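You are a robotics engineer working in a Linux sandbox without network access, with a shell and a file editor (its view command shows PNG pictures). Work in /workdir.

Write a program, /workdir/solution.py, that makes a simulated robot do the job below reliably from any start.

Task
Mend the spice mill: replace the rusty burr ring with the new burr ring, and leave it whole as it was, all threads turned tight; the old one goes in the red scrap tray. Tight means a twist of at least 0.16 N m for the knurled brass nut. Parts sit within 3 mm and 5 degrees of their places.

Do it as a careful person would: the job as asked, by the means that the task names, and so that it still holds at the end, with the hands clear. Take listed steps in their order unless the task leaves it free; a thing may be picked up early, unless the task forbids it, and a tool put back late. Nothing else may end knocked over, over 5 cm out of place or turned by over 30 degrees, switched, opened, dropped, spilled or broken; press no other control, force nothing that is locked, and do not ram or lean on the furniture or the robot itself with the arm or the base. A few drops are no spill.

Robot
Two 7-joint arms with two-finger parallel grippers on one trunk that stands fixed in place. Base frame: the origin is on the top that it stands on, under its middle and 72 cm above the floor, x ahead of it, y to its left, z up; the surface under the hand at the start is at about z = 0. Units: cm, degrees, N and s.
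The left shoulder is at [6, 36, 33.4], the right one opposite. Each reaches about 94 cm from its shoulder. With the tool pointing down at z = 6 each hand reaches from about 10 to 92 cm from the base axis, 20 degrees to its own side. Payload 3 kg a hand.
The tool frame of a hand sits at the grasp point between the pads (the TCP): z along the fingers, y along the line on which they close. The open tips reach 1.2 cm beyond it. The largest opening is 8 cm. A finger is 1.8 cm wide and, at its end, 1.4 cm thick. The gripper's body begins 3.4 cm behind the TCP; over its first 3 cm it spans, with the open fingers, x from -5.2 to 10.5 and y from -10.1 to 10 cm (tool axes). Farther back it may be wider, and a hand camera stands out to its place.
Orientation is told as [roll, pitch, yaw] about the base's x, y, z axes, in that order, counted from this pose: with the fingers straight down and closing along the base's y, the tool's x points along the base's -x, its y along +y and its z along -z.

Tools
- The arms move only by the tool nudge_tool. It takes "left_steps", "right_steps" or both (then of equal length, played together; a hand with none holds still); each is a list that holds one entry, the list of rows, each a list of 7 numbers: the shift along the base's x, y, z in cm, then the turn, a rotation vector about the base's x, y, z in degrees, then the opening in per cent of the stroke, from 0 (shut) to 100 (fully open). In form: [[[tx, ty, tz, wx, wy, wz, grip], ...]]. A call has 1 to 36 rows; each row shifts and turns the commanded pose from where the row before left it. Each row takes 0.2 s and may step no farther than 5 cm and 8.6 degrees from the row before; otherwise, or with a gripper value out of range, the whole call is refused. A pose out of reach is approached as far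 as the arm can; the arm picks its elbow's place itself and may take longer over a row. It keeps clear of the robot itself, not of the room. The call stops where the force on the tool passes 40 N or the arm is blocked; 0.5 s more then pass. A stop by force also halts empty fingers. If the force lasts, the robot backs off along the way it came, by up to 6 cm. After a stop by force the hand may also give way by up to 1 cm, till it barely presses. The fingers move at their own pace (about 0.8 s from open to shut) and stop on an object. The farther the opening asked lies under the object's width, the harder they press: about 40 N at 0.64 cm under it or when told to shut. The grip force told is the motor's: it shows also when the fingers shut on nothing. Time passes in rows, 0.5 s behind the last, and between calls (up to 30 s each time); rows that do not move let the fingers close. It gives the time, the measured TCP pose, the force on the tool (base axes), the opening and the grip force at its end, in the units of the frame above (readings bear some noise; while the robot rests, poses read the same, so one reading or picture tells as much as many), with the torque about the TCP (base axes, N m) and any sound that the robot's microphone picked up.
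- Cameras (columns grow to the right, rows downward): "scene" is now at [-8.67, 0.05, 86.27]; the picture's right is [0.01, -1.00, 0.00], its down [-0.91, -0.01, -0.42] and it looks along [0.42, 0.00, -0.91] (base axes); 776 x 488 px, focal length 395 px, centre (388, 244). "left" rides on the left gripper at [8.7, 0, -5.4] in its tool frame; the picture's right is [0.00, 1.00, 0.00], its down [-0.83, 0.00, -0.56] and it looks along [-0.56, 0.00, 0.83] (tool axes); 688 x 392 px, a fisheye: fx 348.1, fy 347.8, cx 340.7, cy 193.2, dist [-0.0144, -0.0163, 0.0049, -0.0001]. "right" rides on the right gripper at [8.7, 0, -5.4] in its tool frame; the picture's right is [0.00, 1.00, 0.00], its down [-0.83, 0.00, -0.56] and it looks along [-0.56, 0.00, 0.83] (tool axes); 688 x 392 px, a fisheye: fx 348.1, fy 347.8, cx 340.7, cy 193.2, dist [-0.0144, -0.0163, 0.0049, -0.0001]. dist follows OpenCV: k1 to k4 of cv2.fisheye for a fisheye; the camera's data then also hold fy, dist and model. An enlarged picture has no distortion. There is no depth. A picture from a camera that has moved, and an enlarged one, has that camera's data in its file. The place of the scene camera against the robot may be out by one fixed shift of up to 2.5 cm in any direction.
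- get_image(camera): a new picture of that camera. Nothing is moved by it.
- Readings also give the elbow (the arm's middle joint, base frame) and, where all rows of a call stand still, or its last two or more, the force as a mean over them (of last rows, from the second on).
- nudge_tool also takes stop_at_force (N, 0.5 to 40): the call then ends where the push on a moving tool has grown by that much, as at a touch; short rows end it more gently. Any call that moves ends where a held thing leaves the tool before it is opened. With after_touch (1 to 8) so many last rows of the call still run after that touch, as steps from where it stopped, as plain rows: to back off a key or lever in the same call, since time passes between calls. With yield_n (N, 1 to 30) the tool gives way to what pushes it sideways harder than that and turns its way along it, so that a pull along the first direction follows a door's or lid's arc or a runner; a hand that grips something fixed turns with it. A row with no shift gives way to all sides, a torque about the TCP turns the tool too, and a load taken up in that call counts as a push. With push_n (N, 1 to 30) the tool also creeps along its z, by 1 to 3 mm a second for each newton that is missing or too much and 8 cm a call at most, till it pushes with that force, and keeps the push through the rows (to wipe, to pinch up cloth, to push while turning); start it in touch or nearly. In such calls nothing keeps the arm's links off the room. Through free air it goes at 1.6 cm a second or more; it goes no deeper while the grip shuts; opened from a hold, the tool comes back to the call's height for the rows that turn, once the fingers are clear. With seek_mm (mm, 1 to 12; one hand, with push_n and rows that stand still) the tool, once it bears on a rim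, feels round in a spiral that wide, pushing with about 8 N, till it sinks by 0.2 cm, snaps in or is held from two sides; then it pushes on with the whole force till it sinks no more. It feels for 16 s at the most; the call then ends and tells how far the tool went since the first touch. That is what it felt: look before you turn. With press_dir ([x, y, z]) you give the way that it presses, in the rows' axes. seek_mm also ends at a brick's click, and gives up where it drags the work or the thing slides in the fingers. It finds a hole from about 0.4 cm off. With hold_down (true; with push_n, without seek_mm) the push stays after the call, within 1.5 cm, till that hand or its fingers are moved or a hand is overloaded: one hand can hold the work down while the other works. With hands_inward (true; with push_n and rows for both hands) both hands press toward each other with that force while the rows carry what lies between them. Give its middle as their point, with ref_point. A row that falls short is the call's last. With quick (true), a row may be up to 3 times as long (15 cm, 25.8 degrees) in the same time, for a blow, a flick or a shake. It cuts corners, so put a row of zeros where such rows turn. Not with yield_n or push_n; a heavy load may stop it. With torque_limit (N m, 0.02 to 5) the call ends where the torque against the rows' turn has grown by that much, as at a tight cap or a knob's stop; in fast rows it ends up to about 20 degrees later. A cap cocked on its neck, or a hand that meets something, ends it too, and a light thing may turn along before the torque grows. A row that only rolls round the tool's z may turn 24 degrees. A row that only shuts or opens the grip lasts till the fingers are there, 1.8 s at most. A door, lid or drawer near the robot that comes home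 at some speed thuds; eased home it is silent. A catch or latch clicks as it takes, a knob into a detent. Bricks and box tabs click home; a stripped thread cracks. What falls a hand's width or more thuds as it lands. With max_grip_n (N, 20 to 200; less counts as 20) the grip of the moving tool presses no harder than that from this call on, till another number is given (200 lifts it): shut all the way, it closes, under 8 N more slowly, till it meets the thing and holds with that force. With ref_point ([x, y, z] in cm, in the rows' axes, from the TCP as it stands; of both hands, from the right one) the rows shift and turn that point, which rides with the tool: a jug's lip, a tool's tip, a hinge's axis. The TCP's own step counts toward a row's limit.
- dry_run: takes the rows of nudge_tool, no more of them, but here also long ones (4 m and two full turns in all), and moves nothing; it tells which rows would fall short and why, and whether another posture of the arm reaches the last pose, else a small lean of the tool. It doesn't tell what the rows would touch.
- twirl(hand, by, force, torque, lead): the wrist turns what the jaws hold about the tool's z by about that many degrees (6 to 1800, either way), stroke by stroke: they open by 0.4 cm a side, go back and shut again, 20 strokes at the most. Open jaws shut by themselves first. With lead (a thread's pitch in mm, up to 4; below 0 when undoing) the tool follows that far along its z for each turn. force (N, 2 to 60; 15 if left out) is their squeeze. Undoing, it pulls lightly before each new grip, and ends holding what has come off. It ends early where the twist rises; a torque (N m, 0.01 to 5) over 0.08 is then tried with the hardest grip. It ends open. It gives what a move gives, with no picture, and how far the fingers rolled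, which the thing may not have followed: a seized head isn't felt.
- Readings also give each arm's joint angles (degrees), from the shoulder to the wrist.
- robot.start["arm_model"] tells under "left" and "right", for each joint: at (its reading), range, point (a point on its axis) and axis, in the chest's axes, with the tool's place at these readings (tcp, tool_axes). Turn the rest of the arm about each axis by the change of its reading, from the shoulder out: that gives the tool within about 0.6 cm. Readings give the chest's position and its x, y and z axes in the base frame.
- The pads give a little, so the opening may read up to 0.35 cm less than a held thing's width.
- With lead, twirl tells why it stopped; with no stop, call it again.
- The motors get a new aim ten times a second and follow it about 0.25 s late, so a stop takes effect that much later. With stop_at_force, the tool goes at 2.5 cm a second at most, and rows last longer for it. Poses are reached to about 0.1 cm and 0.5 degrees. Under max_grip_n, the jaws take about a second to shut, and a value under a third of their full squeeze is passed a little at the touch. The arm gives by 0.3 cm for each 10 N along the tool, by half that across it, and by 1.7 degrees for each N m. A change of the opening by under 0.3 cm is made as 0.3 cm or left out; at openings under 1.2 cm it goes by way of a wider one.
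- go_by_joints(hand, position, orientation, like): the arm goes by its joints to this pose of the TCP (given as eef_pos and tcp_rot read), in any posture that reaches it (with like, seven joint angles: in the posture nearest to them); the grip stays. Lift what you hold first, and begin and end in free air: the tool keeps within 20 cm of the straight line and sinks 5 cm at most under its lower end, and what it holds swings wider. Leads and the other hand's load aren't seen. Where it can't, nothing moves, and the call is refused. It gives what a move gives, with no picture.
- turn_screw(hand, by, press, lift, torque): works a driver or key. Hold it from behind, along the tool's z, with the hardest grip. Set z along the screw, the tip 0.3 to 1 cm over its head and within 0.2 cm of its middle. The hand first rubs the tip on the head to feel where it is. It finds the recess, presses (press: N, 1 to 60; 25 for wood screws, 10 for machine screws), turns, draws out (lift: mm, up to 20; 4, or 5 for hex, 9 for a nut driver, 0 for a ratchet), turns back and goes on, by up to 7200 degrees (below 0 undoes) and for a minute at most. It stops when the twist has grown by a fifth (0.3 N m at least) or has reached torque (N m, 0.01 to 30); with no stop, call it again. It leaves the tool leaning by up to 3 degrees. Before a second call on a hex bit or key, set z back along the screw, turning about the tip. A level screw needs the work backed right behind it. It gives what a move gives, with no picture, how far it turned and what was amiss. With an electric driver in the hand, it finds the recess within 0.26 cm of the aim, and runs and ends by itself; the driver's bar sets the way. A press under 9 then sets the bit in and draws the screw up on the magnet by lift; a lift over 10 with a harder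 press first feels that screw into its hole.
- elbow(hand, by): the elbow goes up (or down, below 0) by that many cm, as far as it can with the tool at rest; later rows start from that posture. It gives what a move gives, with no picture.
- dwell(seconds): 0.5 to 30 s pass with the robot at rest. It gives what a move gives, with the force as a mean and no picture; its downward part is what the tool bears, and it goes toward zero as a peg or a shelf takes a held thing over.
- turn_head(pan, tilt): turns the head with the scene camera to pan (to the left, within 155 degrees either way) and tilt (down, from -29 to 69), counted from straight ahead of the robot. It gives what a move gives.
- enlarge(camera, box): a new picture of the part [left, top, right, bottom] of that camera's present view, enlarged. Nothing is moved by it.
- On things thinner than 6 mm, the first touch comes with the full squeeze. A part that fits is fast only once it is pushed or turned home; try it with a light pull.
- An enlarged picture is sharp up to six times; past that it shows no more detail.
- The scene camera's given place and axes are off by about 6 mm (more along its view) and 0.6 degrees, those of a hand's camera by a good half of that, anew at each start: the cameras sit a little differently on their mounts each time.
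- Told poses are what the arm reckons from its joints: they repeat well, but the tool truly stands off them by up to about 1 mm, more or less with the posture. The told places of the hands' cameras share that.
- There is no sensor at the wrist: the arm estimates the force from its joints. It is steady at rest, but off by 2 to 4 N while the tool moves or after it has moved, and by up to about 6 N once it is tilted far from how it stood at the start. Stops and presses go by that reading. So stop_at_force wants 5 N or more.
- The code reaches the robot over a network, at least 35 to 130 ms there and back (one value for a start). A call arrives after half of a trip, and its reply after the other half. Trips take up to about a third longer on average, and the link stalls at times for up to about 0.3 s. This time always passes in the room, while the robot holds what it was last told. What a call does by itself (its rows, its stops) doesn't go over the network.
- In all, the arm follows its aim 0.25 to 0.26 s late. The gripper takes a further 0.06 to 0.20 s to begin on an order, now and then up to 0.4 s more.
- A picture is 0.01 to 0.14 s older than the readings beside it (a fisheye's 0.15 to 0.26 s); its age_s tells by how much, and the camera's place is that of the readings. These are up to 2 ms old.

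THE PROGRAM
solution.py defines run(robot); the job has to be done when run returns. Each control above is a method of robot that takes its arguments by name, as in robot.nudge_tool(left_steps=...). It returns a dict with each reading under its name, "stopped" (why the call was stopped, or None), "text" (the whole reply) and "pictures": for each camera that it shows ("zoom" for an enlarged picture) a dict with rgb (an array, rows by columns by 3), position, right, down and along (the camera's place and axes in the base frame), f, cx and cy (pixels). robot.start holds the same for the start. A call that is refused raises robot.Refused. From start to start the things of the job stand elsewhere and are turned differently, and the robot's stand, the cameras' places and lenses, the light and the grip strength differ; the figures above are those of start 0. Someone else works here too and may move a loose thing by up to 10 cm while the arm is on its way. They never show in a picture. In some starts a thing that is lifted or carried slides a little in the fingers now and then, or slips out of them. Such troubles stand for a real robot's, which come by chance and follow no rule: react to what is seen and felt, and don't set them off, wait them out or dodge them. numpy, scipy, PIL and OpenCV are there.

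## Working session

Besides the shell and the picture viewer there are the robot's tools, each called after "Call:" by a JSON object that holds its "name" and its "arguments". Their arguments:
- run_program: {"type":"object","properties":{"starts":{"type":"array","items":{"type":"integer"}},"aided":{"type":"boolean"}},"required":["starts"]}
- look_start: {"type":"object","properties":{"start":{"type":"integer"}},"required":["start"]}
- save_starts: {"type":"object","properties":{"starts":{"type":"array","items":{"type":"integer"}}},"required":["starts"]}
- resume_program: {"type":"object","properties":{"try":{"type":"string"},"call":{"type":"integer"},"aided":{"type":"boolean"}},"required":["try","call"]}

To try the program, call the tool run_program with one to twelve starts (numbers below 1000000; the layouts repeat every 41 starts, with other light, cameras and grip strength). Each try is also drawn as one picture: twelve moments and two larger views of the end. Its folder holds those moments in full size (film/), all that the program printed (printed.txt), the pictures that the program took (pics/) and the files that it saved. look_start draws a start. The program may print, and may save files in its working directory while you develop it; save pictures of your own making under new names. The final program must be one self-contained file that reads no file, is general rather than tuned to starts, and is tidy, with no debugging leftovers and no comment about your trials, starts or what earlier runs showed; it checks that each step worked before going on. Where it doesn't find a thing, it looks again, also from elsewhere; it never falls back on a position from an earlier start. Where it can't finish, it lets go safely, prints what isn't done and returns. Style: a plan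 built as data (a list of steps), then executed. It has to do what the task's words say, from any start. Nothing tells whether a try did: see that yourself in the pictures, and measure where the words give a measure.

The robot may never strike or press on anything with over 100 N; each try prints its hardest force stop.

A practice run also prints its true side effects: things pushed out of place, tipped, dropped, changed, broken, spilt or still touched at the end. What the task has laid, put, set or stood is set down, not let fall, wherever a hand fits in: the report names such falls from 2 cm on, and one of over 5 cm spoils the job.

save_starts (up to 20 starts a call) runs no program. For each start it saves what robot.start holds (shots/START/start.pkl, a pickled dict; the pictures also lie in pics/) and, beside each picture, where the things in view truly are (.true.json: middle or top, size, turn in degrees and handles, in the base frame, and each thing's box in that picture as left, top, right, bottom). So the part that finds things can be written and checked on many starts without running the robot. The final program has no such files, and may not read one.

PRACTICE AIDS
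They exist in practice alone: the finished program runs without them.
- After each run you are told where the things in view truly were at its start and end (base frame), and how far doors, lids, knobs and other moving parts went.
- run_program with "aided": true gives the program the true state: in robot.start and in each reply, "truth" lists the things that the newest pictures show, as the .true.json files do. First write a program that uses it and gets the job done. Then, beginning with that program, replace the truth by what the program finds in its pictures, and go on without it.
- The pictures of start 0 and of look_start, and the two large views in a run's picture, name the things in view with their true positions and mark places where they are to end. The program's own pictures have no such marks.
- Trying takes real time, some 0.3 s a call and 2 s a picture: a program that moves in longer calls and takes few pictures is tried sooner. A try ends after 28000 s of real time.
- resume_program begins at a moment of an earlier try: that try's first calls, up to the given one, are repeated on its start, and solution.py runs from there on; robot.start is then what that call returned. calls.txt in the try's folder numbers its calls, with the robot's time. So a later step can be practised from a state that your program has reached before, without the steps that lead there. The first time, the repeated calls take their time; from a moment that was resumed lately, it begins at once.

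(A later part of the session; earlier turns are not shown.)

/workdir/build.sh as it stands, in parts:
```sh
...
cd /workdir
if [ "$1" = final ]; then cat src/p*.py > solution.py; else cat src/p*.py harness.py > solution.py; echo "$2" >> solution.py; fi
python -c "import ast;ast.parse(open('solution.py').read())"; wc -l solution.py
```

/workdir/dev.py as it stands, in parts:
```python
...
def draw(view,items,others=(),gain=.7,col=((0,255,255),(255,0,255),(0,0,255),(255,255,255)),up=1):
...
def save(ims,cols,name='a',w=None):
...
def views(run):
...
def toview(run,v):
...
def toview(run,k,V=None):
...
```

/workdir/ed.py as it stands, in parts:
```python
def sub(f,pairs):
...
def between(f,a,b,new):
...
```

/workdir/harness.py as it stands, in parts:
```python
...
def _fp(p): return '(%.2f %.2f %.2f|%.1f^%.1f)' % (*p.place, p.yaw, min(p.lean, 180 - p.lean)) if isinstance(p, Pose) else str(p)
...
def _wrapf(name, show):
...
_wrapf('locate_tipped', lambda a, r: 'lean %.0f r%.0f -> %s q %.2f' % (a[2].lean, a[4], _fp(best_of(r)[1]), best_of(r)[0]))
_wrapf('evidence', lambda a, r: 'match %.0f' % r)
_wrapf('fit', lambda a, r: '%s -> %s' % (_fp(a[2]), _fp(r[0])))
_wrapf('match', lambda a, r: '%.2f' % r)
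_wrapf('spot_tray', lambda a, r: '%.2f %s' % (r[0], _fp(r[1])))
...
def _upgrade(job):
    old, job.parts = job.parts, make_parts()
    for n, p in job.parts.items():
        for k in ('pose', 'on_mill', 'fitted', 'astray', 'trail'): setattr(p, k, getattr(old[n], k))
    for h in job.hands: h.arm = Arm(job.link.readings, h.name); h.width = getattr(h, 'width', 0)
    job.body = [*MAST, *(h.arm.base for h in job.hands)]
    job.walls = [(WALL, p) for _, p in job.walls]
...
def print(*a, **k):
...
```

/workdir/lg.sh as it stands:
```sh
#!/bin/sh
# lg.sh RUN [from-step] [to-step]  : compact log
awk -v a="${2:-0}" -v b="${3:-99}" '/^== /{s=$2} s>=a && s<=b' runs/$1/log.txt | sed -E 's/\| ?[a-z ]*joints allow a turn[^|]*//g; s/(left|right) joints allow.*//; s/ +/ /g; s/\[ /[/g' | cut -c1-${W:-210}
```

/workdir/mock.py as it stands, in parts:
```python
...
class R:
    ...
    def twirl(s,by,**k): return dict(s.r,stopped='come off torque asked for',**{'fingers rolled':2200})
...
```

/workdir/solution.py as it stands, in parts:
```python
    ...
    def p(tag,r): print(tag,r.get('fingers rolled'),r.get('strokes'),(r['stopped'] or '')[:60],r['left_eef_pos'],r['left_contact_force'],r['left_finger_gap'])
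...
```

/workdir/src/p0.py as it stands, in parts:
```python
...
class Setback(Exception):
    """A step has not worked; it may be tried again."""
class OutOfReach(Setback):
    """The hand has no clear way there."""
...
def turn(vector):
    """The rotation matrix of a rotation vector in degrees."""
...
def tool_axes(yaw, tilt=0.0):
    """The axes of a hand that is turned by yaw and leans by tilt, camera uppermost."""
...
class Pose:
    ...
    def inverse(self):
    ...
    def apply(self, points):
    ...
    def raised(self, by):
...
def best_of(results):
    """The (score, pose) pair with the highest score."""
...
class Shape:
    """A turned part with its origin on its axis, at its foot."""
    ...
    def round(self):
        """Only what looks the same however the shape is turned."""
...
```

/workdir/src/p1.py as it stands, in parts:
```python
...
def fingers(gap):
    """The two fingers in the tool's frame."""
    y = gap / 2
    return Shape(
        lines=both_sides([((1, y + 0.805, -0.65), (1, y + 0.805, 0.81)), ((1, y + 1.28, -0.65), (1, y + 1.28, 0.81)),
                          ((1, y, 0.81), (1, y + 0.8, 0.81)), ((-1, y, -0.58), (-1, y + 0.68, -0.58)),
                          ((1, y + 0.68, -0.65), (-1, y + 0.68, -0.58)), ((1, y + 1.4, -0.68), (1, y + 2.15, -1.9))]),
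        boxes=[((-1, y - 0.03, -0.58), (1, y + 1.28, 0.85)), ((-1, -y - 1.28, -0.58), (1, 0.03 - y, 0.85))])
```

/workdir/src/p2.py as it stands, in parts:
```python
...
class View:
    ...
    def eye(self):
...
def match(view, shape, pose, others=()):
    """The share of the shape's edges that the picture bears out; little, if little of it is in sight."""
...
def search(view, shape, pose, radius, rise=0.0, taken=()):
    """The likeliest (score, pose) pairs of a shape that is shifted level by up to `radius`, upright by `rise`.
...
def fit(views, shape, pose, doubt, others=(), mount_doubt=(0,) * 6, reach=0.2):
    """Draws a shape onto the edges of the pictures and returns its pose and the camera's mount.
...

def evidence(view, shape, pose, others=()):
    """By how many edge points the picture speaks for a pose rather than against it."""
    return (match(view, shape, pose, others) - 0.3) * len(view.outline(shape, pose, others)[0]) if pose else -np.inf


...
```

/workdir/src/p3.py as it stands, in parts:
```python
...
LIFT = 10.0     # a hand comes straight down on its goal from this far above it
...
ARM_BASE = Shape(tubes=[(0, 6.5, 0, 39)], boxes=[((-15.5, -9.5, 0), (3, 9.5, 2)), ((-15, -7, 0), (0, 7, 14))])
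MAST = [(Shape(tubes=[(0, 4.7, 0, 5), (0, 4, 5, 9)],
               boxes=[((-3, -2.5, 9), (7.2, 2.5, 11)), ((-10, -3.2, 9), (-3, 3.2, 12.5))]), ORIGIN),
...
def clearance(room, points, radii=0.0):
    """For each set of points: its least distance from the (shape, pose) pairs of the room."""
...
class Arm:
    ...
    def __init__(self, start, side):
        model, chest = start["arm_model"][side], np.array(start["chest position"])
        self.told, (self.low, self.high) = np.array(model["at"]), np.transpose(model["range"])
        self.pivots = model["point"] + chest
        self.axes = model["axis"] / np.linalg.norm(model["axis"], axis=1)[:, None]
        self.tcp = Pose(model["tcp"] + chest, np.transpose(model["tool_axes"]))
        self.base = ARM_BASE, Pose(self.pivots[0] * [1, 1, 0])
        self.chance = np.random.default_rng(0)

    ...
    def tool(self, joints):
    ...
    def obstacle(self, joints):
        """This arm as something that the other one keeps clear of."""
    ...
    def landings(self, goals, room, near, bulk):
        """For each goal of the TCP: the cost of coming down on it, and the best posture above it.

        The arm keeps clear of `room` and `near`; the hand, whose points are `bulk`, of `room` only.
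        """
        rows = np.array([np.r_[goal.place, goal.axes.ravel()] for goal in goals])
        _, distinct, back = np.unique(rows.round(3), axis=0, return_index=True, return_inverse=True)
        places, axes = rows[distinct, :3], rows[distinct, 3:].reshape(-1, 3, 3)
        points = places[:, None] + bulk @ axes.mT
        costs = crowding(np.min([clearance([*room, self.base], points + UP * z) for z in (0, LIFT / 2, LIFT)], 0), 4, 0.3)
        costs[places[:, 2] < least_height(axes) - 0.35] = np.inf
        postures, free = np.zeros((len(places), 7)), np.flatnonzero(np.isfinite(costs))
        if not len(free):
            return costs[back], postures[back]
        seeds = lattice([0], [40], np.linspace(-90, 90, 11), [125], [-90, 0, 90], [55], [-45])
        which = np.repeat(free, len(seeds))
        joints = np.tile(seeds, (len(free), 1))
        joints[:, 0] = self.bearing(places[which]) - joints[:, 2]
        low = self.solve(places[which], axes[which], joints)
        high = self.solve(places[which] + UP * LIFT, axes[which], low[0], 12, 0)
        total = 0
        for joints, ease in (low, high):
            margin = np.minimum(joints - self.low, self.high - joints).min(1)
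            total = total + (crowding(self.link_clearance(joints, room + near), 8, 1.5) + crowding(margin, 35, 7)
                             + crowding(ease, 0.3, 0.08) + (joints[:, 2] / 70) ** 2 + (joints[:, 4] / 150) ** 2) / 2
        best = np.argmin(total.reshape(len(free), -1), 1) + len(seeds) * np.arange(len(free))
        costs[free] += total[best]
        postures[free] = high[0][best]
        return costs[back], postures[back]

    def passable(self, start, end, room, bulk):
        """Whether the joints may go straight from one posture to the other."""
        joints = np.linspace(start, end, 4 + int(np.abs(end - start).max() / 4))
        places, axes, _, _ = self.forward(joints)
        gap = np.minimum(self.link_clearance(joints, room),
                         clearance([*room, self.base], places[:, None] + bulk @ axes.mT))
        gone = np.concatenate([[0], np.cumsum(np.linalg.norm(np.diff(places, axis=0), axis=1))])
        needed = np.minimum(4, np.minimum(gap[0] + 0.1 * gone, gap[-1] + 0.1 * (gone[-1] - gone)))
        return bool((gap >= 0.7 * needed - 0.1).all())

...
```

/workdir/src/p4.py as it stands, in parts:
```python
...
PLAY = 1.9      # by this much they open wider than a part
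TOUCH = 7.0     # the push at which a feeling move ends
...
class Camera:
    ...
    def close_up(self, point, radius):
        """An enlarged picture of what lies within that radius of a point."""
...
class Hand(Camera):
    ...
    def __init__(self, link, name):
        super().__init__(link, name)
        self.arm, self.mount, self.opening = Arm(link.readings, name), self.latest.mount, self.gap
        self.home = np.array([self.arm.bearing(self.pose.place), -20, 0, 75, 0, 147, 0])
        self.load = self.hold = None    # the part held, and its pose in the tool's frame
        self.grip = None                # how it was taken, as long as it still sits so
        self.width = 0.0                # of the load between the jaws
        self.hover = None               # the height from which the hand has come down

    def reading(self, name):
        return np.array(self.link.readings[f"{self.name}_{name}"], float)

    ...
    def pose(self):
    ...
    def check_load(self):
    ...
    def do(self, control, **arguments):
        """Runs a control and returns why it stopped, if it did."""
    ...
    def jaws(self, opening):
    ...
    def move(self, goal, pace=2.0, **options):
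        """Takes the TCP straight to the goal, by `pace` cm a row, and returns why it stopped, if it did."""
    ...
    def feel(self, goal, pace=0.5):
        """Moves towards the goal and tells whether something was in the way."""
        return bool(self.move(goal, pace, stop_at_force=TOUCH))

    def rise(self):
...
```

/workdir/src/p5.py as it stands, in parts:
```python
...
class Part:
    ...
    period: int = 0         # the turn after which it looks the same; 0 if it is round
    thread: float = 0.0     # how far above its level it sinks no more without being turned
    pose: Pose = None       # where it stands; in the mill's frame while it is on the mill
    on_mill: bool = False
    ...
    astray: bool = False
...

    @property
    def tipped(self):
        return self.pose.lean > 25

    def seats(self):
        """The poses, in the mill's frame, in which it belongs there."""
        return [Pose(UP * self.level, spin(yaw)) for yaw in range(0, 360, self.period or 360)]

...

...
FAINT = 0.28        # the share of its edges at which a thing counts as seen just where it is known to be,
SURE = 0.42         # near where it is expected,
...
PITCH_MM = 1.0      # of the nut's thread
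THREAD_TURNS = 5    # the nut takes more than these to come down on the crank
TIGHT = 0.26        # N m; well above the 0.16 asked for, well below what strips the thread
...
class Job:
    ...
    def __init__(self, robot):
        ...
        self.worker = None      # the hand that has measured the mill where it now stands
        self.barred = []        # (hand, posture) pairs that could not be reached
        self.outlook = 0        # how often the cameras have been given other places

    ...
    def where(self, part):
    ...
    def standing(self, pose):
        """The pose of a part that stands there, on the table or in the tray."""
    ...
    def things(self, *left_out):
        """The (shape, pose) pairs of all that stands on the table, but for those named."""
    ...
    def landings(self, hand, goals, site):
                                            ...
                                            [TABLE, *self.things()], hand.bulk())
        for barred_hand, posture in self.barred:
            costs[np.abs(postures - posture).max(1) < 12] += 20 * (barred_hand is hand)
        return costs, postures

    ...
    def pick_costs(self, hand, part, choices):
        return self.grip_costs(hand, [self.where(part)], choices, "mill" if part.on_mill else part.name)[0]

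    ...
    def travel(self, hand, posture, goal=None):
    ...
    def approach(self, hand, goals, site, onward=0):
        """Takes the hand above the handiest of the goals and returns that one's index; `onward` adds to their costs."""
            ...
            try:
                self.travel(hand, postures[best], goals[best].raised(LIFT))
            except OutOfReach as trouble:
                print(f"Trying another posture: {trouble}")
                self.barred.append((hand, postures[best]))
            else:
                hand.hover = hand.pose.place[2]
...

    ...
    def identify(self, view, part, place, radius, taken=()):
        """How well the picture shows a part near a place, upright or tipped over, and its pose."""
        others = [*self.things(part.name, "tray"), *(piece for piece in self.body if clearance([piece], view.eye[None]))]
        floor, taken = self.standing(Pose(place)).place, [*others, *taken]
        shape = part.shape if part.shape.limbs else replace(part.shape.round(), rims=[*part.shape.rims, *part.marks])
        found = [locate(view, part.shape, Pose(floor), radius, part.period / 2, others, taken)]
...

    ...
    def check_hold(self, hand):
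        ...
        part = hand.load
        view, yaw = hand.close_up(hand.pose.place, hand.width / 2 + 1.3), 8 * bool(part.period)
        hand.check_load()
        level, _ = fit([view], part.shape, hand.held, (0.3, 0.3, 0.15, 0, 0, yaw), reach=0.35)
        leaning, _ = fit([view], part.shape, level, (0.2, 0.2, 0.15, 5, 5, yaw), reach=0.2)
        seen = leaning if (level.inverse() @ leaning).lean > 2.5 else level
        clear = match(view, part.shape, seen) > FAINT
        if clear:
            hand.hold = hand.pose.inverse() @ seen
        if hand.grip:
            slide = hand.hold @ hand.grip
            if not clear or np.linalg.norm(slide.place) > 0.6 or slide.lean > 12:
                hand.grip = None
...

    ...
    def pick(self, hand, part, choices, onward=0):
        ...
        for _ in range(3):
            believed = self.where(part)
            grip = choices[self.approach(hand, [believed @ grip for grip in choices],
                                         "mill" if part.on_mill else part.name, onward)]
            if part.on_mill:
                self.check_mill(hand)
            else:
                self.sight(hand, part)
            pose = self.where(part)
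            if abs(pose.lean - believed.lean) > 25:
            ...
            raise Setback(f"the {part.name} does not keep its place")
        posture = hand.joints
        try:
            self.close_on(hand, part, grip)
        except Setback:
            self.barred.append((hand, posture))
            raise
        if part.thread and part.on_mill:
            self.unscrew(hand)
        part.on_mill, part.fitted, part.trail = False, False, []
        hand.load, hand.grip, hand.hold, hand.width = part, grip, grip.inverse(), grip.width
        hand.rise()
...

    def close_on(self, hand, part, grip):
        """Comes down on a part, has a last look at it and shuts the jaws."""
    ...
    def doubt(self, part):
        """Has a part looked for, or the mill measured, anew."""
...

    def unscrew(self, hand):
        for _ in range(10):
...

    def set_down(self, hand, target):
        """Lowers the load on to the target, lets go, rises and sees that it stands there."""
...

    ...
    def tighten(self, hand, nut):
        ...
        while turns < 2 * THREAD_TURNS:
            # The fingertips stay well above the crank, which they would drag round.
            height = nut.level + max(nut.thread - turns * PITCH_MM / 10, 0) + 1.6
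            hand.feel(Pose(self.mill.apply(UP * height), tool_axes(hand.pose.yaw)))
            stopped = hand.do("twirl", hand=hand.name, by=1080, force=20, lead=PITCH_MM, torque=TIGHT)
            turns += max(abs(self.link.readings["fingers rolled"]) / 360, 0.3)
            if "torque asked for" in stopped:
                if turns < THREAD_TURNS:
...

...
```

```bash
cd /workdir; cat solution.py | head -60; cat runs/033_start114/printed.txt | cut -c1-250; cat runs/032_start114/printed.txt | cut -c1-250; grep -h "twirl l {'by': -\|twirl r {'by': -" runs/031_*/log.txt | sed -E 's/.*\{.by.: -1080\} //; s/F \[.*\] gap/gap/' | cut -c1-170
```

```text
import numpy as np
def run(robot):
    def show():
        r=robot.get_image(camera='left'); t={x['name']:x for x in r.get('truth') or []}
        print('   ', [(n[:7],t[n]['centre'],t[n]['yaw'],t[n]['tilt']) for n in ('green spice mill','steel crank','knurled brass nut') if n in t])
    def p(tag,r): print(tag,r.get('fingers rolled'),r.get('strokes'),(r['stopped'] or '')[:60],r['left_eef_pos'],r['left_contact_force'],r['left_finger_gap'])
    for by in (0,180,180,180,180):
        if by: r=robot.twirl(hand='left',by=-by,force=20,lead=-1.0,torque=0.08); p('twirl',r)
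        r=robot.nudge_tool(left_steps=[[[0,0,0,0,0,0,0]]]); p('shut',r); z=r['left_eef_pos'][2]
        r=robot.nudge_tool(left_steps=[[[0,0,.15,0,0,0,0]]*10],stop_at_force=7); p('pull',r); show()
        if not r['stopped']: break
        r=robot.nudge_tool(left_steps=[[[0,0,0,0,0,0,56]]]); p('open',r)
        r=robot.nudge_tool(left_steps=[[[*(np.array([42.32,-24.35,z])-r['left_eef_pos']),0,0,0,56]]]); p('back',r)
shut None None  [42.26, -24.42, 17.99] [0.3, -1.8, -1.5] 2.74
pull None None stopped in row 4 (left hand): the force on the tool changed  [42.26, -24.42, 17.99] [0.2, -1.5, -1.7] 2.74
    [('green s', [42.3, -24.3, 8.6], -38.0, 0), ('steel c', [45.3, -26.7, 16.4], -38.0, 5), ('knurled', [42.3, -24.3, 17.7], 50.0, 0)]
open None None  [42.26, -24.42, 18.0] [0.4, -1.8, -1.7] 4.51
back None None  [42.32, -24.3, 18.01] [0.2, -3.2, -0.7] 4.51
twirl -180.0 3  [42.3, -24.35, 18.04] [0.1, -2.3, -0.2] 4.25
shut None None  [42.3, -24.35, 18.04] [0.1, -2.4, -0.2] 2.74
pull None None stopped in row 4 (left hand): the force on the tool changed  [42.3, -24.35, 18.04] [-0.1, -2.2, -0.2] 2.74
    [('green s', [42.3, -24.3, 8.6], -38.0, 0), ('steel c', [45.3, -26.7, 16.4], -38.0, 5), ('knurled', [42.3, -24.3, 17.7], -131.0, 0)]
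open None None  [42.29, -24.35, 18.04] [-0.1, -2.3, -0.2] 4.51
back None None  [42.29, -24.35, 18.04] [-0.1, -2.4, -0.2] 4.51
twirl -180.0 3 it has come off its thread and is still held [42.29, -24.34, 18.54] [-0.6, -2.1, -0.8] 2.77
shut None None  [42.29, -24.34, 18.52] [-0.7, -2.1, -1.0] 2.74
pull None None  [42.36, -24.38, 20.03] [0.2, -0.9, -1.8] 2.74
    [('green s', [42.3, -24.3, 8.6], -38.0, 0), ('steel c', [45.3, -26.7, 16.4], -38.0, 5), ('knurled', [42.4, -24.3, 19.7], 48.0, 0)]
    [('green s', [42.3, -24.3, 8.6], -38.0, 0), ('steel c', [45.3, -26.7, 16.4], -38.0, 5), ('knurled', [42.3, -24.3, 17.7], 50.0, 0)]
-150.0 4 None [42.29, -24.32, 18.04] [-0.4, -1.7, 0.3] [0.22, -0.17, 0.05] 4.33
    [('green s', [42.3, -24.3, 8.6], -38.0, 0), ('steel c', [45.3, -26.7, 16.4], -38.0, 5), ('knurled', [42.3, -24.3, 17.7], -165.0, 0)]
-120.0 2 None [42.34, -24.34, 18.06] [-0.4, -1.8, -0.4] [0.27, -0.08, 0.0] 4.25
    [('green s', [42.3, -24.3, 8.6], -38.0, 0), ('steel c', [45.3, -26.7, 16.4], -38.0, 5), ('knurled', [42.3, -24.3, 17.7], -46.0, 0)]
-60.0 1 None [42.36, -24.33, 18.04] [0.1, -0.9, -0.5] [-0.02, 0.0, -0.24] 4.07
    [('green s', [42.3, -24.3, 8.6], -38.0, 0), ('steel c', [45.3, -26.7, 16.4], -38.0, 5), ('knurled', [42.3, -24.3, 17.7], 14.0, 0)]
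-60.0 1 None [42.37, -24.25, 18.04] [-1.3, -3.0, -1.8] [0.46, -0.07, 0.08] 4.07
    [('green s', [42.3, -24.3, 8.6], -38.0, 0), ('steel c', [45.3, -26.7, 16.4], -38.0, 5), ('knurled', [42.3, -24.3, 17.7], 65.0, 0)]
-60.0 1 None [42.33, -24.34, 18.05] [0.6, -3.7, -0.9] [0.44, 0.12, -0.13] 4.03
    [('green s', [42.3, -24.3, 8.6], -38.0, 0), ('steel c', [45.3, -26.7, 16.4], -38.0, 5), ('knurled', [42.3, -24.3, 17.7], 121.0, 0)]
-60.0 1 None [42.31, -24.33, 18.09] [-0.2, -2.3, 1.3] [0.39, 0.02, -0.07] 4.25
    [('green s', [42.3, -24.3, 8.6], -38.0, 0), ('steel c', [45.3, -26.7, 16.4], -38.0, 5), ('knurled', [42.3, -24.3, 17.7], -178.0, 0)]
-60.0 1 None [42.34, -24.31, 18.11] [-0.2, -2.3, -0.2] [0.53, 0.07, 0.02] 4.25
    [('green s', [42.3, -24.3, 8.6], -38.0, 0), ('steel c', [45.3, -26.7, 16.4], -38.0, 5), ('knurled', [42.3, -24.3, 17.7], -114.0, 0)]
-120.0 2 None [42.35, -24.3, 18.16] [-0.4, -1.1, -2.1] [0.32, -0.18, -0.03] 4.03
    [('green s', [42.3, -24.3, 8.6], -38.0, 0), ('steel c', [45.3, -26.7, 16.4], -38.0, 5), ('knurled', [42.3, -24.3, 17.7], 7.0, 0)]
[36.71, -33.2, 17.92] [0.1, 0.6, 37.7] gap 4.18  fingers rolled: -940.0 | strokes: 6
[36.7, -33.22, 18.25] [-0.6, 0.8, 38.1] gap 4.06  fingers rolled: -900.0 | strokes: 6
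[36.65, -33.21, 18.88] [-0.8, -1.4, -83.8] gap 2.73  fingers rolled: -600.0 | strokes: 8 | stopped: it has come off its thread and is still held
[18.16, 16.55, 17.84] [0.3, 0.2, -52.5] gap 4.18  fingers rolled: -800.0 | strokes: 5
[18.19, 16.55, 18.03] [-0.2, 0.6, -52.1] gap 4.07  fingers rolled: -900.0 | strokes: 6
[18.13, 16.56, 18.31] [0.0, -0.9, 175.7] gap 4.03  fingers rolled: -589.0 | strokes: 6
[18.21, 16.56, 18.78] [-0.8, 0.7, -54.2] gap 2.71  fingers rolled: -130.0 | strokes: 2 | stopped: it has come off its thread and is still held
[35.23, -11.16, 17.84] [-0.1, -0.6, 48.3] gap 4.17  fingers rolled: -940.0 | strokes: 6
[35.29, -11.11, 18.05] [0.4, -0.4, 38.3] gap 4.08  fingers rolled: -890.0 | strokes: 6
[35.31, -11.02, 18.62] [0.3, -0.2, 38.3] gap 2.58  fingers rolled: -360.0 | strokes: 3 | stopped: it has come off its thread and is still held
[26.64, -13.09, 17.82] [-0.1, -0.1, 33.3] gap 4.27  fingers rolled: -970.0 | strokes: 6
[26.64, -13.07, 18.0] [-0.1, -0.4, 23.4] gap 4.27  fingers rolled: -890.0 | strokes: 6
[26.72, -13.06, 18.72] [0.2, -0.7, 23.1] gap 2.75  fingers rolled: -540.0 | strokes: 4 | stopped: it has come off its thread and is still held
[31.22, -13.81, 17.77] [0.4, 0.4, 71.6] gap 4.26  fingers rolled: -1020.0 | strokes: 6
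[31.22, -13.82, 17.94] [0.3, 0.3, 71.5] gap 4.36  fingers rolled: -720.0 | strokes: 5
[31.16, -13.82, 18.66] [0.1, 0.4, 71.9] gap 2.73  fingers rolled: -720.0 | strokes: 5 | stopped: it has come off its thread and is still held
[16.91, -5.18, 17.8] [0.5, 0.5, 18.3] gap 4.17  fingers rolled: -980.0 | strokes: 6
[16.89, -5.19, 18.04] [-0.2, -0.2, 28.4] gap 4.06  fingers rolled: -910.0 | strokes: 6
[16.84, -5.17, 18.63] [0.0, -0.2, 28.3] gap 2.56  fingers rolled: -540.0 | strokes: 4 | stopped: it has come off its thread and is still held
[35.6, -17.99, 17.94] [0.7, 0.2, 70.1] gap 4.27  fingers rolled: -1010.0 | strokes: 6
[35.58, -18.04, 18.25] [0.7, 0.8, 70.4] gap 4.35  fingers rolled: -900.0 | strokes: 6
[35.68, -17.91, 18.98] [0.7, 0.9, 70.5] gap 2.7  fingers rolled: -900.0 | strokes: 7 | stopped: it has come off its thread and is still held
[33.32, -23.99, 17.85] [0.0, -0.2, 62.4] gap 4.16  fingers rolled: -1000.0 | strokes: 6
[33.29, -24.01, 18.13] [0.5, 0.2, 62.5] gap 4.08  fingers rolled: -900.0 | strokes: 6
[33.33, -24.01, 18.82] [0.3, 0.5, 62.5] gap 2.57  fingers rolled: -360.0 | strokes: 3 | stopped: it has come off its thread and is still held
[34.56, -15.27, 17.85] [0.3, 0.3, 69.4] gap 4.18  fingers rolled: -1000.0 | strokes: 6
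[34.54, -15.28, 18.04] [0.0, 1.2, 69.7] gap 4.07  fingers rolled: -900.0 | strokes: 6
[34.59, -15.26, 18.4] [0.0, 1.2, 69.6] gap 4.07  fingers rolled: -900.0 | strokes: 6
[34.61, -15.22, 18.65] [0.4, 1.3, 69.9] gap 4.07  fingers rolled: -720.0 | strokes: 5
[34.55, -15.3, 19.11] [0.3, 1.4, 69.9] gap 2.55  fingers rolled: -180.0 | strokes: 2 | stopped: it has come off its thread and is still held
[42.31, -24.33, 17.79] [-0.2, 0.2, 62.6] gap 4.25  fingers rolled: -1000.0 | strokes: 6
[42.27, -24.4, 17.98] [-0.1, -0.2, 52.9] gap 4.25  fingers rolled: -890.0 | strokes: 6
[42.35, -24.34, 18.06] [0.0, 0.1, -133.8] gap 4.29  fingers rolled: -378.0 | strokes: 6 | stopped: it turns too hard, or the strokes slip, at about 0.78 N m
[42.23, -24.28, 18.12] [0.1, -0.3, 141.3] gap 4.25  fingers rolled: -322.0 | strokes: 7
[42.23, -24.39, 18.82] [0.3, 0.4, 41.0] gap 2.55  fingers rolled: -442.0 | strokes: 6 | stopped: it has come off its thread and is still held
[26.1, -15.94, 17.86] [0.3, 0.5, 62.1] gap 4.17  fingers rolled: -1020.0 | strokes: 6
[26.12, -15.98, 18.05] [0.0, 0.4, 62.3] gap 4.08  fingers rolled: -720.0 | strokes: 5
[26.11, -15.96, 18.65] [-0.2, 0.3, 62.4] gap 2.58  fingers rolled: -540.0 | strokes: 4 | stopped: it has come off its thread and is still held
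[20.62, -9.81, 17.76] [-0.1, 0.3, 27.2] gap 4.26  fingers rolled: -930.0 | strokes: 6
[20.56, -9.84, 17.98] [-0.1, -0.4, 17.2] gap 4.26  fingers rolled: -890.0 | strokes: 6
[20.57, -9.8, 18.52] [0.2, -0.1, 16.9] gap 2.76  fingers rolled: -540.0 | strokes: 4 | stopped: it has come off its thread and is still held
```

```bash
cd /workdir; OMP_NUM_THREADS=1 python t47.py 2>&1 | cut -c1-330; grep -h -B3 "robot's body" runs/031_start105/log.txt | cut -c1-420 | head -20
```

```text
025_start153 ref {'fore': 14.4, 'h_mast': 13.2, 'w_mast': 17.5, 'h_oth': 16.4, 'w_oth': 19.7, 'h_own': 41.8} 0
031_start105 173 {'fore': 15.1, 'h_mast': 29.8, 'w_mast': 19.6, 'h_oth': 9.3, 'w_oth': 16.6, 'h_own': 58.0} [ 65.  40.   9. 101. -94.  28. -63.]
031_start106 ref {'fore': 15.7, 'h_mast': 23.0, 'w_mast': 15.0, 'h_oth': 9.0, 'w_oth': 17.5, 'h_own': 52.0} 0
031_start106 84 {'fore': 15.8, 'h_mast': 22.6, 'w_mast': 12.4, 'h_oth': 9.2, 'w_oth': 17.5, 'h_own': 51.6} [ 82.  29.  -4. 114.   5.  32. -16.]
031_start113 186 {'fore': 15.1, 'h_mast': 14.2, 'w_mast': 17.9, 'h_oth': 9.4, 'w_oth': 22.8, 'h_own': 43.5} [ 65.  27.   9. 117.  41.  64.  39.]
031_start116 ref {'fore': 11.7, 'h_mast': 14.0, 'w_mast': 11.6, 'h_oth': 23.4, 'w_oth': 29.8, 'h_own': 37.7} 0
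fore [(11.0, '153', '290'), (11.9, '115', '205'), (12.1, '191', '120'), (12.3, '101', '101'), (12.4, '116', '213'), (12.6, '191', '192'), (12.8, '106', '130'), (12.9, '153', '209'), (13.0, '159', '122'), (13.0, '115', '213')]
h_mast [(6.5, '106', '24'), (7.4, '106', '165'), (7.6, '106', '155'), (7.8, '106', '252'), (8.0, '106', '295'), (8.1, '159', '285'), (8.2, '153', '371'), (8.2, '106', '277'), (8.3, '159', '57'), (8.3, '106', '223')]
w_mast [(3.2, '159', '118'), (8.5, '159', '108'), (9.0, '189', '105'), (9.5, '102', '230'), (9.9, '106', '36'), (10.0, '106', '194'), (10.1, '106', '190'), (10.2, '106', '240'), (10.3, '106', '244'), (10.3, '106', '226')]
h_oth [(9.1, '105', '170'), (9.7, '113', '183'), (10.3, '159', '227'), (10.4, '106', '89'), (10.7, '113', '173'), (10.8, '105', '209'), (10.9, '140', '248'), (11.1, '140', '251'), (11.2, '159', '122'), (11.4, '153', '505')]
w_oth [(15.2, '159', '257'), (16.6, '105', '176'), (17.5, '106', '85'), (17.6, '189', '189'), (17.8, '189', '248'), (17.9, '189', '220'), (17.9, '105', '54'), (18.1, '189', '27'), (18.3, '113', '248'), (18.6, '105', '197')]
h_own [(20.8, '140', '127'), (22.0, '153', '421'), (23.6, '140', '199'), (25.7, '104', '129'), (26.4, '111', '155'), (27.1, '111', '148'), (27.4, '111', '149'), (28.2, '153', '374'), (29.2, '108', '147'), (29.6, '101', '193')]
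  #170 t479  go_by l  [28.11, -32.05, 12.46] [0.3, 45.2, 142.9] F [2.9, -3.0, 0.8] gap 5.97 q [ 64  38  10 102 -92  28 -66] d1 
  #172 enlarge left
      locate (28.11 -32.08 0.00|30.2^0.0) r3 -> (28.18 -32.12 0.05|30.4^0.0) q 0.81
  #173 t483  nudge l {'stop_at_force': 7.0} [28.15, -32.07, 10.36] [0.2, 45.1, 142.9] F [2.3, -1.5, 3.2] gap 5.97  left hand out of reach, approached as far as the arm can: row 6 (row 6: the arm would meet the robot's body; short by 0.5 cm and 0.0 degrees)
```

```bash
cd /workdir; cp -r src src_v3; cat ed.py; cat > e1.py <<'EOF'
from ed import *
sub('src/p1.py', [('''        boxes=[((-1, y - 0.03, -0.58), (1, y + 1.28, 0.85)), ((-1, -y - 1.28, -0.58), (1, 0.03 - y, 0.85))])
''', '''        boxes=[*boxes, *(((x0, -y1, z0), (x1, -y0, z1)) for (x0, y0, z0), (x1, y1, z1) in boxes)])
'''), ('''    y = gap / 2
''', '''    y = gap / 2
    boxes = [((-1, y - 0.03, -0.58), (1, y + 1.28, 0.85)), ((-1, y + 0.7, -1.9), (1, y + 1.8, -0.58)),
             ((-1, y + 1.2, -3.4), (1, y + 2.8, -1.5))]
''')])
sub('src/p2.py', [('''def evidence(view''', '''def locate_held(view, shape, guess, yaw_doubt):
    """How well the picture shows a shape between the fingers, where it may have slid or swivelled, and its pose."""
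    def drawn(pose):
        level, _ = fit([view], shape, pose, (0.3, 0.3, 0.15, 0, 0, yaw_doubt), reach=0.35)
        leaning, _ = fit([view], shape, level, (0.2, 0.2, 0.15, 5, 5, yaw_doubt), reach=0.2)
        seen = leaning if (level.inverse() @ leaning).lean > 2.5 else level
        return match(view, shape, seen), seen

    quality, seen = drawn(guess)
    if quality < 0.6:
        swivelled = [view.tool @ Pose(np.zeros(3), turn([0, by, 0])) @ view.tool.inverse() @ guess
                     for by in range(-40, 41, 10)]
        rival = best_of(drawn(lead) for pose in swivelled for _, lead in search(view, shape, pose, 0.9, 0.9)[:2])
        if rival[0] > quality + 0.1:
            return rival
    return quality, seen


def evidence(view''')])
sub('src/p3.py', [('''MAST = [''', '''KEEP_OUT = Shape(tubes=[(0, 9.9, 0, 39)])     # the robot lets no hand closer to an arm's base
MAST = ['''),
('''        self.chance =''', '''        self.trunk = [self.base, *((KEEP_OUT, Pose(self.pivots[0] * [1, way, 0])) for way in (1, -1))]
        self.chance ='''),
('''clearance([*room, self.base], points + UP * z)''', '''clearance(room + self.trunk, points + UP * z)'''),
('''                         clearance([*room, self.base], places[:, None] + bulk @ axes.mT))''', '''                         clearance(room + self.trunk, places[:, None] + bulk @ axes.mT))''')])
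sub('src/p4.py', [('''        self.hover = None               # the height from which the hand has come down
''', '''        self.hover = None               # the height from which the hand has come down
        self.landing = self.home        # the posture in which it was to come down
        self.barred = []                # landing postures that have not worked
'''),
('''        return bool(self.move(goal, pace, stop_at_force=TOUCH))
''', '''        stopped = self.move(goal, pace, stop_at_force=TOUCH)
        if not stopped and np.linalg.norm(self.pose.place - goal.place) > 1:
            self.barred.append(self.landing)
            raise OutOfReach(f"the {self.name} hand falls short")
        return bool(stopped)
''')])
sub('src/p5.py', [('''        self.barred = []        # (hand, posture) pairs that could not be reached
''', ''),
('''        for barred_hand, posture in self.barred:
            costs[np.abs(postures - posture).max(1) < 12] += 20 * (barred_hand is hand)
''', '''        for posture in hand.barred:
            costs[np.abs(postures - posture).max(1) < 12] += 20
'''),
('''            try:
                self.travel(hand, postures[best], goals[best].raised(LIFT))
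''', '''            hand.landing = postures[best]
            try:
                self.travel(hand, hand.landing, goals[best].raised(LIFT))
'''),
('''                self.barred.append((hand, postures[best]))
''', '''                hand.barred.append(hand.landing)
'''),
('''        posture = hand.joints
        try:
            self.close_on(hand, part, grip)
        except Setback:
            self.barred.append((hand, posture))
            raise
        if part.thread and part.on_mill:
            self.unscrew(hand)
''', '''        try:
            self.close_on(hand, part, grip)
        except Setback:
            hand.barred.append(hand.landing)
            raise
        if part.thread and part.on_mill:
            self.unscrew(hand, part)
'''),
('''        others = [*self.things(part.name, "tray"), *(piece for piece in self.body if clearance([piece], view.eye[None]))]
        floor, taken = self.standing(Pose(place)).place, [*others, *taken]
''', '''        def in_front(pieces):
            return [piece for piece in pieces if clearance([piece], view.eye[None])]

        others = [*self.things(part.name, "tray"), *in_front(self.body)]
        arms = in_front(piece for hand in self.hands for piece in hand.arm.obstacle(hand.joints))
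        floor, taken = self.standing(Pose(place)).place, [*others, *arms, *view.blinds, *taken]
'''),
('''        view, yaw = hand.close_up(hand.pose.place, hand.width / 2 + 1.3), 8 * bool(part.period)
        hand.check_load()
        level, _ = fit([view], part.shape, hand.held, (0.3, 0.3, 0.15, 0, 0, yaw), reach=0.35)
        leaning, _ = fit([view], part.shape, level, (0.2, 0.2, 0.15, 5, 5, yaw), reach=0.2)
        seen = leaning if (level.inverse() @ leaning).lean > 2.5 else level
        clear = match(view, part.shape, seen) > FAINT
        if clear:
            hand.hold = hand.pose.inverse() @ seen
        if hand.grip:
            slide = hand.hold @ hand.grip
            if not clear or np''', '''        view = hand.close_up(hand.pose.place, hand.width / 2 + 1.3)
        hand.check_load()
        quality, seen = locate_held(view, part.shape, hand.held, 8 * bool(part.period))
        if quality > FAINT:
            hand.hold = hand.pose.inverse() @ seen
        if hand.grip:
            slide = hand.hold @ hand.grip
            if quality < SURE or np'''),
('''            believed = self.where(part)
            grip = choices[self.approach(hand, [believed @ grip for grip in choices],
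                                         "mill" if part.on_mill else part.name, onward)]
''', '''            believed = self.where(part)
            try:
                grip = choices[self.approach(hand, [believed @ grip for grip in choices], part.site, onward)]
            except OutOfReach:
                if part.trail:      # it has been seen from afar only, perhaps wrongly
                    self.doubt(part)
                raise
'''),
('''choices, "mill" if part.on_mill else part.name)[0]''', '''choices, part.site)[0]'''),
('''    def seats(self):''', '''    @property
    def site(self):
        """The name of the thing that a hand comes close to when it takes the part."""
        return "mill" if self.on_mill else self.name

    def seats(self):'''),
])
between('src/p5.py', '    def unscrew(self, hand):', '    def set_down(', '''    def twirl(self, hand, nut, undone, by, **limit):
        """Turns the nut, which is undone by so many turns; returns why that stopped and the turns made."""
        # The fingertips stay well above the crank, which they would drag round.
        height = nut.level + np.clip(undone * PITCH_MM / 10, 0, nut.thread) + 1.6
        hand.jaws(nut.waist.width + PLAY)
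        hand.feel(Pose(self.mill.apply(UP * height), tool_axes(hand.pose.yaw)))
        stopped = hand.do("twirl", hand=hand.name, by=by, force=20, lead=np.sign(by) * PITCH_MM, **limit)
        return stopped, max(abs(self.link.readings["fingers rolled"]) / 360, 0.3)

    def unscrew(self, hand, nut):
        """Turns the nut off, gently near the thread's end where it may jam, till a light pull lifts it."""
        turns = 0
        while turns < 3 * THREAD_TURNS:
            gently = turns > THREAD_TURNS - 0.5
            if gently:
                stopped, made = self.twirl(hand, nut, turns, -240, torque=0.08)
            else:
                stopped, made = self.twirl(hand, nut, turns, -360 * min(3, THREAD_TURNS - turns))
            turns += made
            if gently or "come off" in stopped:
                hand.jaws(0)
                if not hand.feel(hand.pose.raised(1.5), 0.15):
                    return
        raise Setback("the nut does not come off")

''')
sub('src/p5.py', [('''            # The fingertips stay well above the crank, which they would drag round.
            height = nut.level + max(nut.thread - turns * PITCH_MM / 10, 0) + 1.6
            hand.feel(Pose(self.mill.apply(UP * height), tool_axes(hand.pose.yaw)))
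            stopped = hand.do("twirl", hand=hand.name, by=1080, force=20, lead=PITCH_MM, torque=TIGHT)
            turns += max(abs(self.link.readings["fingers rolled"]) / 360, 0.3)
''', '''            stopped, made = self.twirl(hand, nut, THREAD_TURNS + 0.5 - turns, 1080, torque=TIGHT)
            turns += made
''')])
sub('harness.py', [("h.width = getattr(h, 'width', 0)", "h.width = getattr(h, 'width', 0); h.barred = getattr(h, 'barred', []); h.landing = getattr(h, 'landing', h.home)"),
("_wrapf('evidence', lambda a, r: 'match %.0f' % r)\n", "_wrapf('evidence', lambda a, r: 'match %.0f' % r)\n_wrapf('locate_held', lambda a, r: '%s -> %s q %.2f' % (_fp(a[2]), _fp(r[1]), r[0]))\n")])
EOF
python e1.py; grep -n "def between" -A8 ed.py; ./build.sh dev; cat t46.py
```

```text
def sub(f,pairs):
    s=open(f).read()
    for a,b in pairs:
        assert s.count(a)==1,(f,s.count(a),a)
        s=s.replace(a,b)
    open(f,'w').write(s)
def between(f,a,b,new):
    s=open(f).read(); i=s.index(a); j=s.index(b,i); open(f,'w').write(s[:i]+new+s[j:])
7:def between(f,a,b,new):
8-    s=open(f).read(); i=s.index(a); j=s.index(b,i); open(f,'w').write(s[:i]+new+s[j:])
1877 solution.py
import glob,re,collections
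import numpy as np
S=collections.defaultdict(list)
for f in sorted(glob.glob('runs/02[46]_*/log.txt')+glob.glob('runs/031_*/log.txt')):
    L=open(f).read().split('\n'); part=None
    for i,l in enumerate(L):
        m=re.match(r'> pick \w+ (.*?) *$',l)
        if m: part=m.group(1)
        if l.startswith('> check_hold'):
            for j in range(i+1,i+7):
                m=re.match(r'\s+match ([\d.]+)',L[j])
                if m: S[part].append((float(m.group(1)),f[5:-8],int(re.search(r'#(\d+)',L[i+1]).group(1)))); break
for p,v in S.items():
    a=np.array([x[0] for x in v]); print(p,len(a),np.percentile(a,[5,25,50,75]).round(2),sorted(v)[:12])
```

```bash
cd /workdir; cat > t48.py <<'EOF'
from t29 import *
from multiprocessing import Pool
import re
SH={'nut':NUT,'crank':CRANK,'hopper':HOPPER,'new ring':RING,'rusty ring':RING}
def cases():
    for run in sorted(glob.glob('runs/031_*')):
        L=open(run+'/log.txt').read().split('\n')
        for i,l in enumerate(L):
            if l.startswith('> check_hold'):
                m=re.search(r'#(\d+) enlarge',L[i+1]); q=[float(x.split()[1]) for x in L[i+1:i+6] if x.strip().startswith('match')]
                if m and q: yield run[5:],int(m.group(1)),q[0]
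def one(c):
    run,call,q0=c; V=views(run); k=[k for k,v in enumerate(V) if v['call']==call][0]; w=toview(run,k,V); n=V[k]['load'][0]; p=Pose(*V[k]['load'][1:]); sh=SH[n]
    w.blinds=[(fingers(V[k]['gap']),w.tool),(sh,p)]
    t=time.process_time(); q,s=locate_held(w,sh,p,8*(n not in('nut','hopper'))); d=p.inverse()@s
    return '%s #%d %-10s old %.2f new %.2f shift %.2f lean %.1f yaw %.1f  %.0fs'%(run,call,n,q0,q,np.linalg.norm(d.place),d.lean,d.yaw,time.process_time()-t), draw(w,[(sh,s)])
if __name__=='__main__':
    C=[c for c in cases() if c[2]<0.62]; print(len(C))
    with Pool(2) as pool: R=pool.map(one,C,1)
    print('\n'.join(r[0] for r in R)); save([r[1] for r in R][:24],6,w=330)
EOF
OMP_NUM_THREADS=1 python t48.py
```

```text
8
031_start106 #213 crank      old 0.40 new 0.62 shift 0.14 lean 10.0 yaw 1.9  2s
031_start106 #218 crank      old 0.34 new 0.65 shift 0.24 lean 15.6 yaw 0.0  2s
031_start106 #237 crank      old 0.40 new 0.69 shift 0.31 lean 14.2 yaw 0.7  2s
031_start106 #242 crank      old 0.39 new 0.64 shift 0.27 lean 15.5 yaw 0.0  2s
031_start106 #261 crank      old 0.49 new 0.65 shift 0.23 lean 12.1 yaw 2.9  2s
031_start106 #266 crank      old 0.51 new 0.69 shift 0.34 lean 6.8 yaw 1.2  2s
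031_start106 #285 crank      old 0.43 new 0.71 shift 0.48 lean 5.9 yaw 7.8  2s
031_start106 #290 crank      old 0.48 new 0.68 shift 0.49 lean 5.4 yaw 3.2  2s
```

View /workdir/pics/a.png

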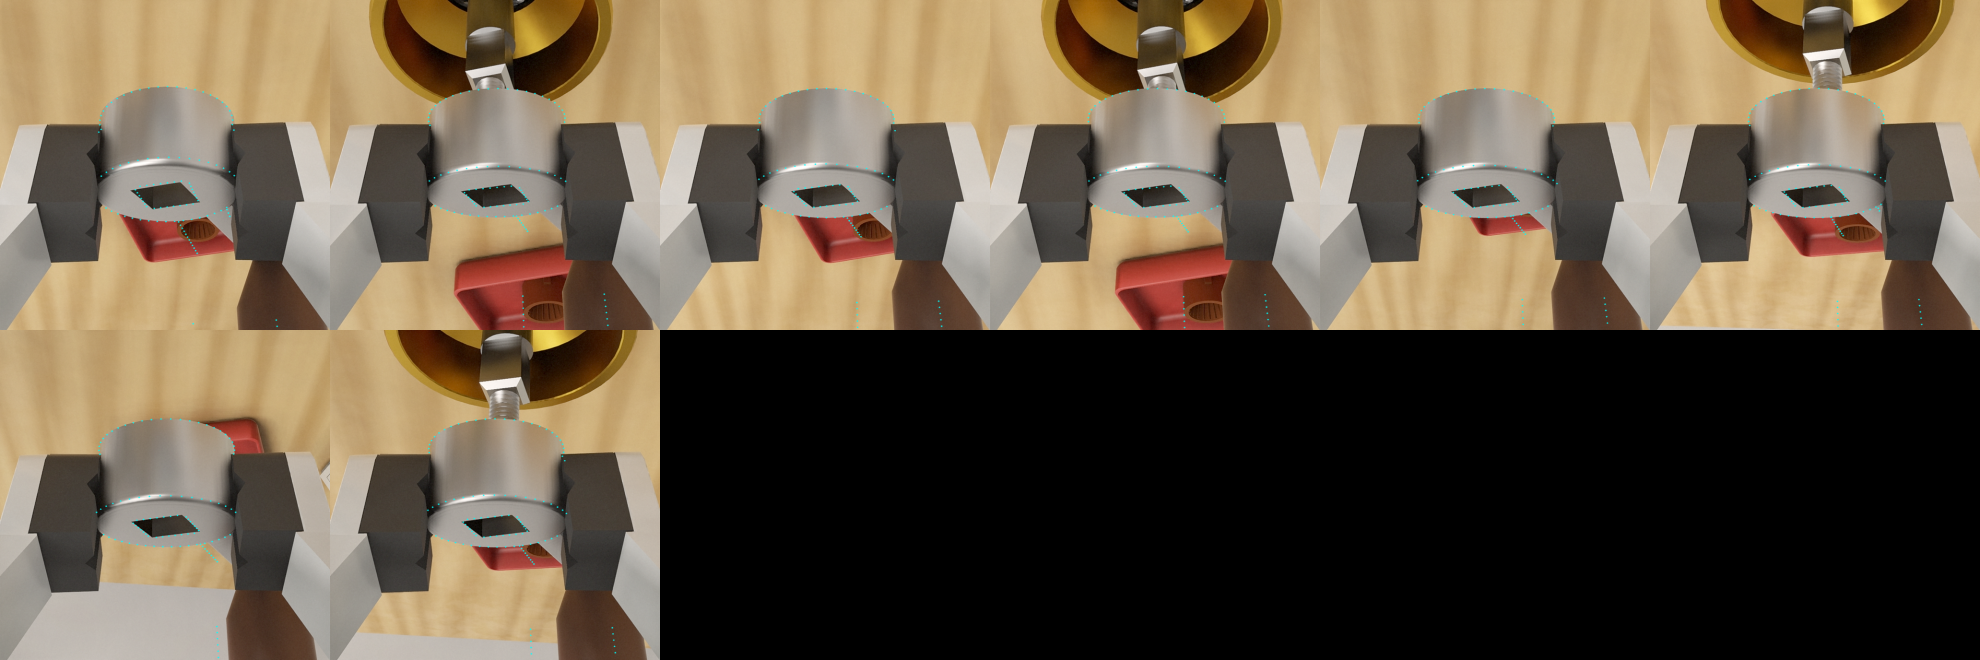

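```bash
cd /workdir; for r in runs/031_*; do echo -n "$r: "; awk '/^> pick/{p=$4} /hold: tcp/{ if(p=="crank") printf "%s ", $NF} /^== /{if($2==4||$2==9) printf "| "}' $r/log.txt; echo; done; W=190 ./lg.sh 031_start106 9 9 | head -42 | grep -v 'fit (\|enlarge'; grep -i "slid\|slip\|moved" runs/031_start106/*.txt | grep -v "^runs/031_start106/log" | cut -c1-300 | head
```

```text
runs/031_start101: | -5.3 -5.4 | 0.0 0.0 0.0 
runs/031_start102: | -5.6 -5.6 | 0.0 0.0 0.0 
runs/031_start103: | -5.6 -5.6 | -0.0 -0.0 -0.0 
runs/031_start104: | -4.6 -4.6 | -0.0 -0.0 -0.0 
runs/031_start105: | -4.8 -4.8 | 0.0 -2.9 -2.9 
runs/031_start106: | -5.4 -5.4 -5.4 | -0.0 0.0 0.0 0.0 -2.7 -7.9 -9.9 -9.9 -9.9 
runs/031_start108: | -4.8 -4.8 | -0.0 -0.0 -0.0 
runs/031_start111: | -4.9 -4.9 | -0.0 -0.0 -0.0 
runs/031_start113: | -4.8 | 0.0 0.0 0.0 
runs/031_start114: | -4.7 -4.7 | 0.0 -0.0 -0.0 
runs/031_start115: | -3.6 | -0.0 -0.0 -0.0 
runs/031_start116: | -8.5 -12.7 | -5.9 -5.9 -5.9 
== 9 put the crank back calls 198
 truth green spi [16.9, -5.2, 8.6] -32.0; new burr [16.9, -5.2, 10.1] 148.0; brass hop [16.9, -5.2, 11.7] -37.0; steel cra [21.9, -29.6, 1.9] -90.0; knurled b [27.8, 3.1, 1.0] -158.0; scrap 
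> bring left crank 
> pick left crank 
 #199 t462 nudge l [16.89, -5.15, 24.45] [0.3, 0.3, -62.4] F [-0.3, 0.4, -0.6] gap 4.44 
 #200 t465 go_by l [22.0, -25.96, 11.42] [0.1, 0.1, -102.0] F [-0.3, 0.8, -1.3] gap 4.44 q [74 32 2 107 -2 41 -25] d2 
 locate (21.96 -25.96 0.00|-90.2^0.0) r3 -> (21.93 -25.89 -0.17|-90.0^0.0) q 0.68
 #203 t472 cpu1.7 nudge l {'stop_at_force': 7.0} [21.95, -25.96, 2.08] [0.1, 0.1, -102.4] F [0.6, 1.3, 0.0] gap 4.44 
 match 0.83
 #206 t474 nudge l {'stop_at_force': 7.0} [21.95, -26.0, 1.43] [-0.4, 0.0, -102.5] F [0.7, 1.0, -0.7] gap 4.44 
 #207 t475 nudge l [21.94, -25.99, 1.42] [-0.4, 0.0, -102.4] F [1.2, 0.8, -0.6] gap 2.44 
 #208 t477 nudge l [21.98, -25.94, 11.45] [-0.5, 0.1, -102.4] F [-1.0, 0.3, -1.5] gap 2.44 
> check_hold left
 match 0.85
 hold: tcp in part (0.01 0.00 1.56|-12.0^0.0) tilt -0.0
 #211 t481 go_by l [16.85, -5.21, 26.4] [0.0, 0.1, -43.9] F [0.0, 0.2, -0.5] gap 2.35 q [87 -16 -12 147 -4 49 34] d4 
> check_hold left
 match 0.40
 hold: tcp in part (0.13 -0.05 1.35|-13.6^0.0) tilt 0.0
 locate (16.89 -5.18 0.00|-32.2^0.0) r3 -> (16.89 -5.17 0.02|-32.2^0.0) q 0.69
> insert left (16.89 -5.18 14.80|-32.2^0.0)
 #216 t487 nudge l {'stop_at_force': 7.0} [17.07, -5.17, 18.69] [0.2, 0.1, -46.0] F [1.6, 0.2, -1.0] gap 2.35 
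> check_hold left
 match 0.34
 hold: tcp in part (0.14 -0.06 1.32|-13.9^0.0) tilt 0.0
 #219 t489 nudge l {'stop_at_force': 7.0} [16.97, -5.31, 17.76] [-0.2, -0.1, -46.1] F [0.7, -0.1, -1.7] gap 2.35 
 #220 t491 nudge l {'stop_at_force': 7.0} [17.02, -5.36, 17.55] [-0.2, -0.2, -46.1] F [1.1, 0.3, 0.9] gap 2.35 stopped in row 4 (left hand): the force on the tool changed by as much as was a
 #221 t495 nudge l {'push_n': 8, 'seek_mm': 3} [17.02, -5.37, 17.53] [-0.1, -0.3, -46.7] F [-2.0, 2.0, 0.9] gap 2.35 the left tool went since the first touch: [-0.01, -0.02, -0.01] | stopped
 #222 t496 nudge l {'stop_at_force': 7.0} [17.04, -5.36, 17.79] [0.4, 0.1, -43.5] F [-0.1, 1.1, -2.3] gap 2.35 
runs/031_start106/printed.txt:screw the nut on tight: the nut has slipped out of the fingers
```

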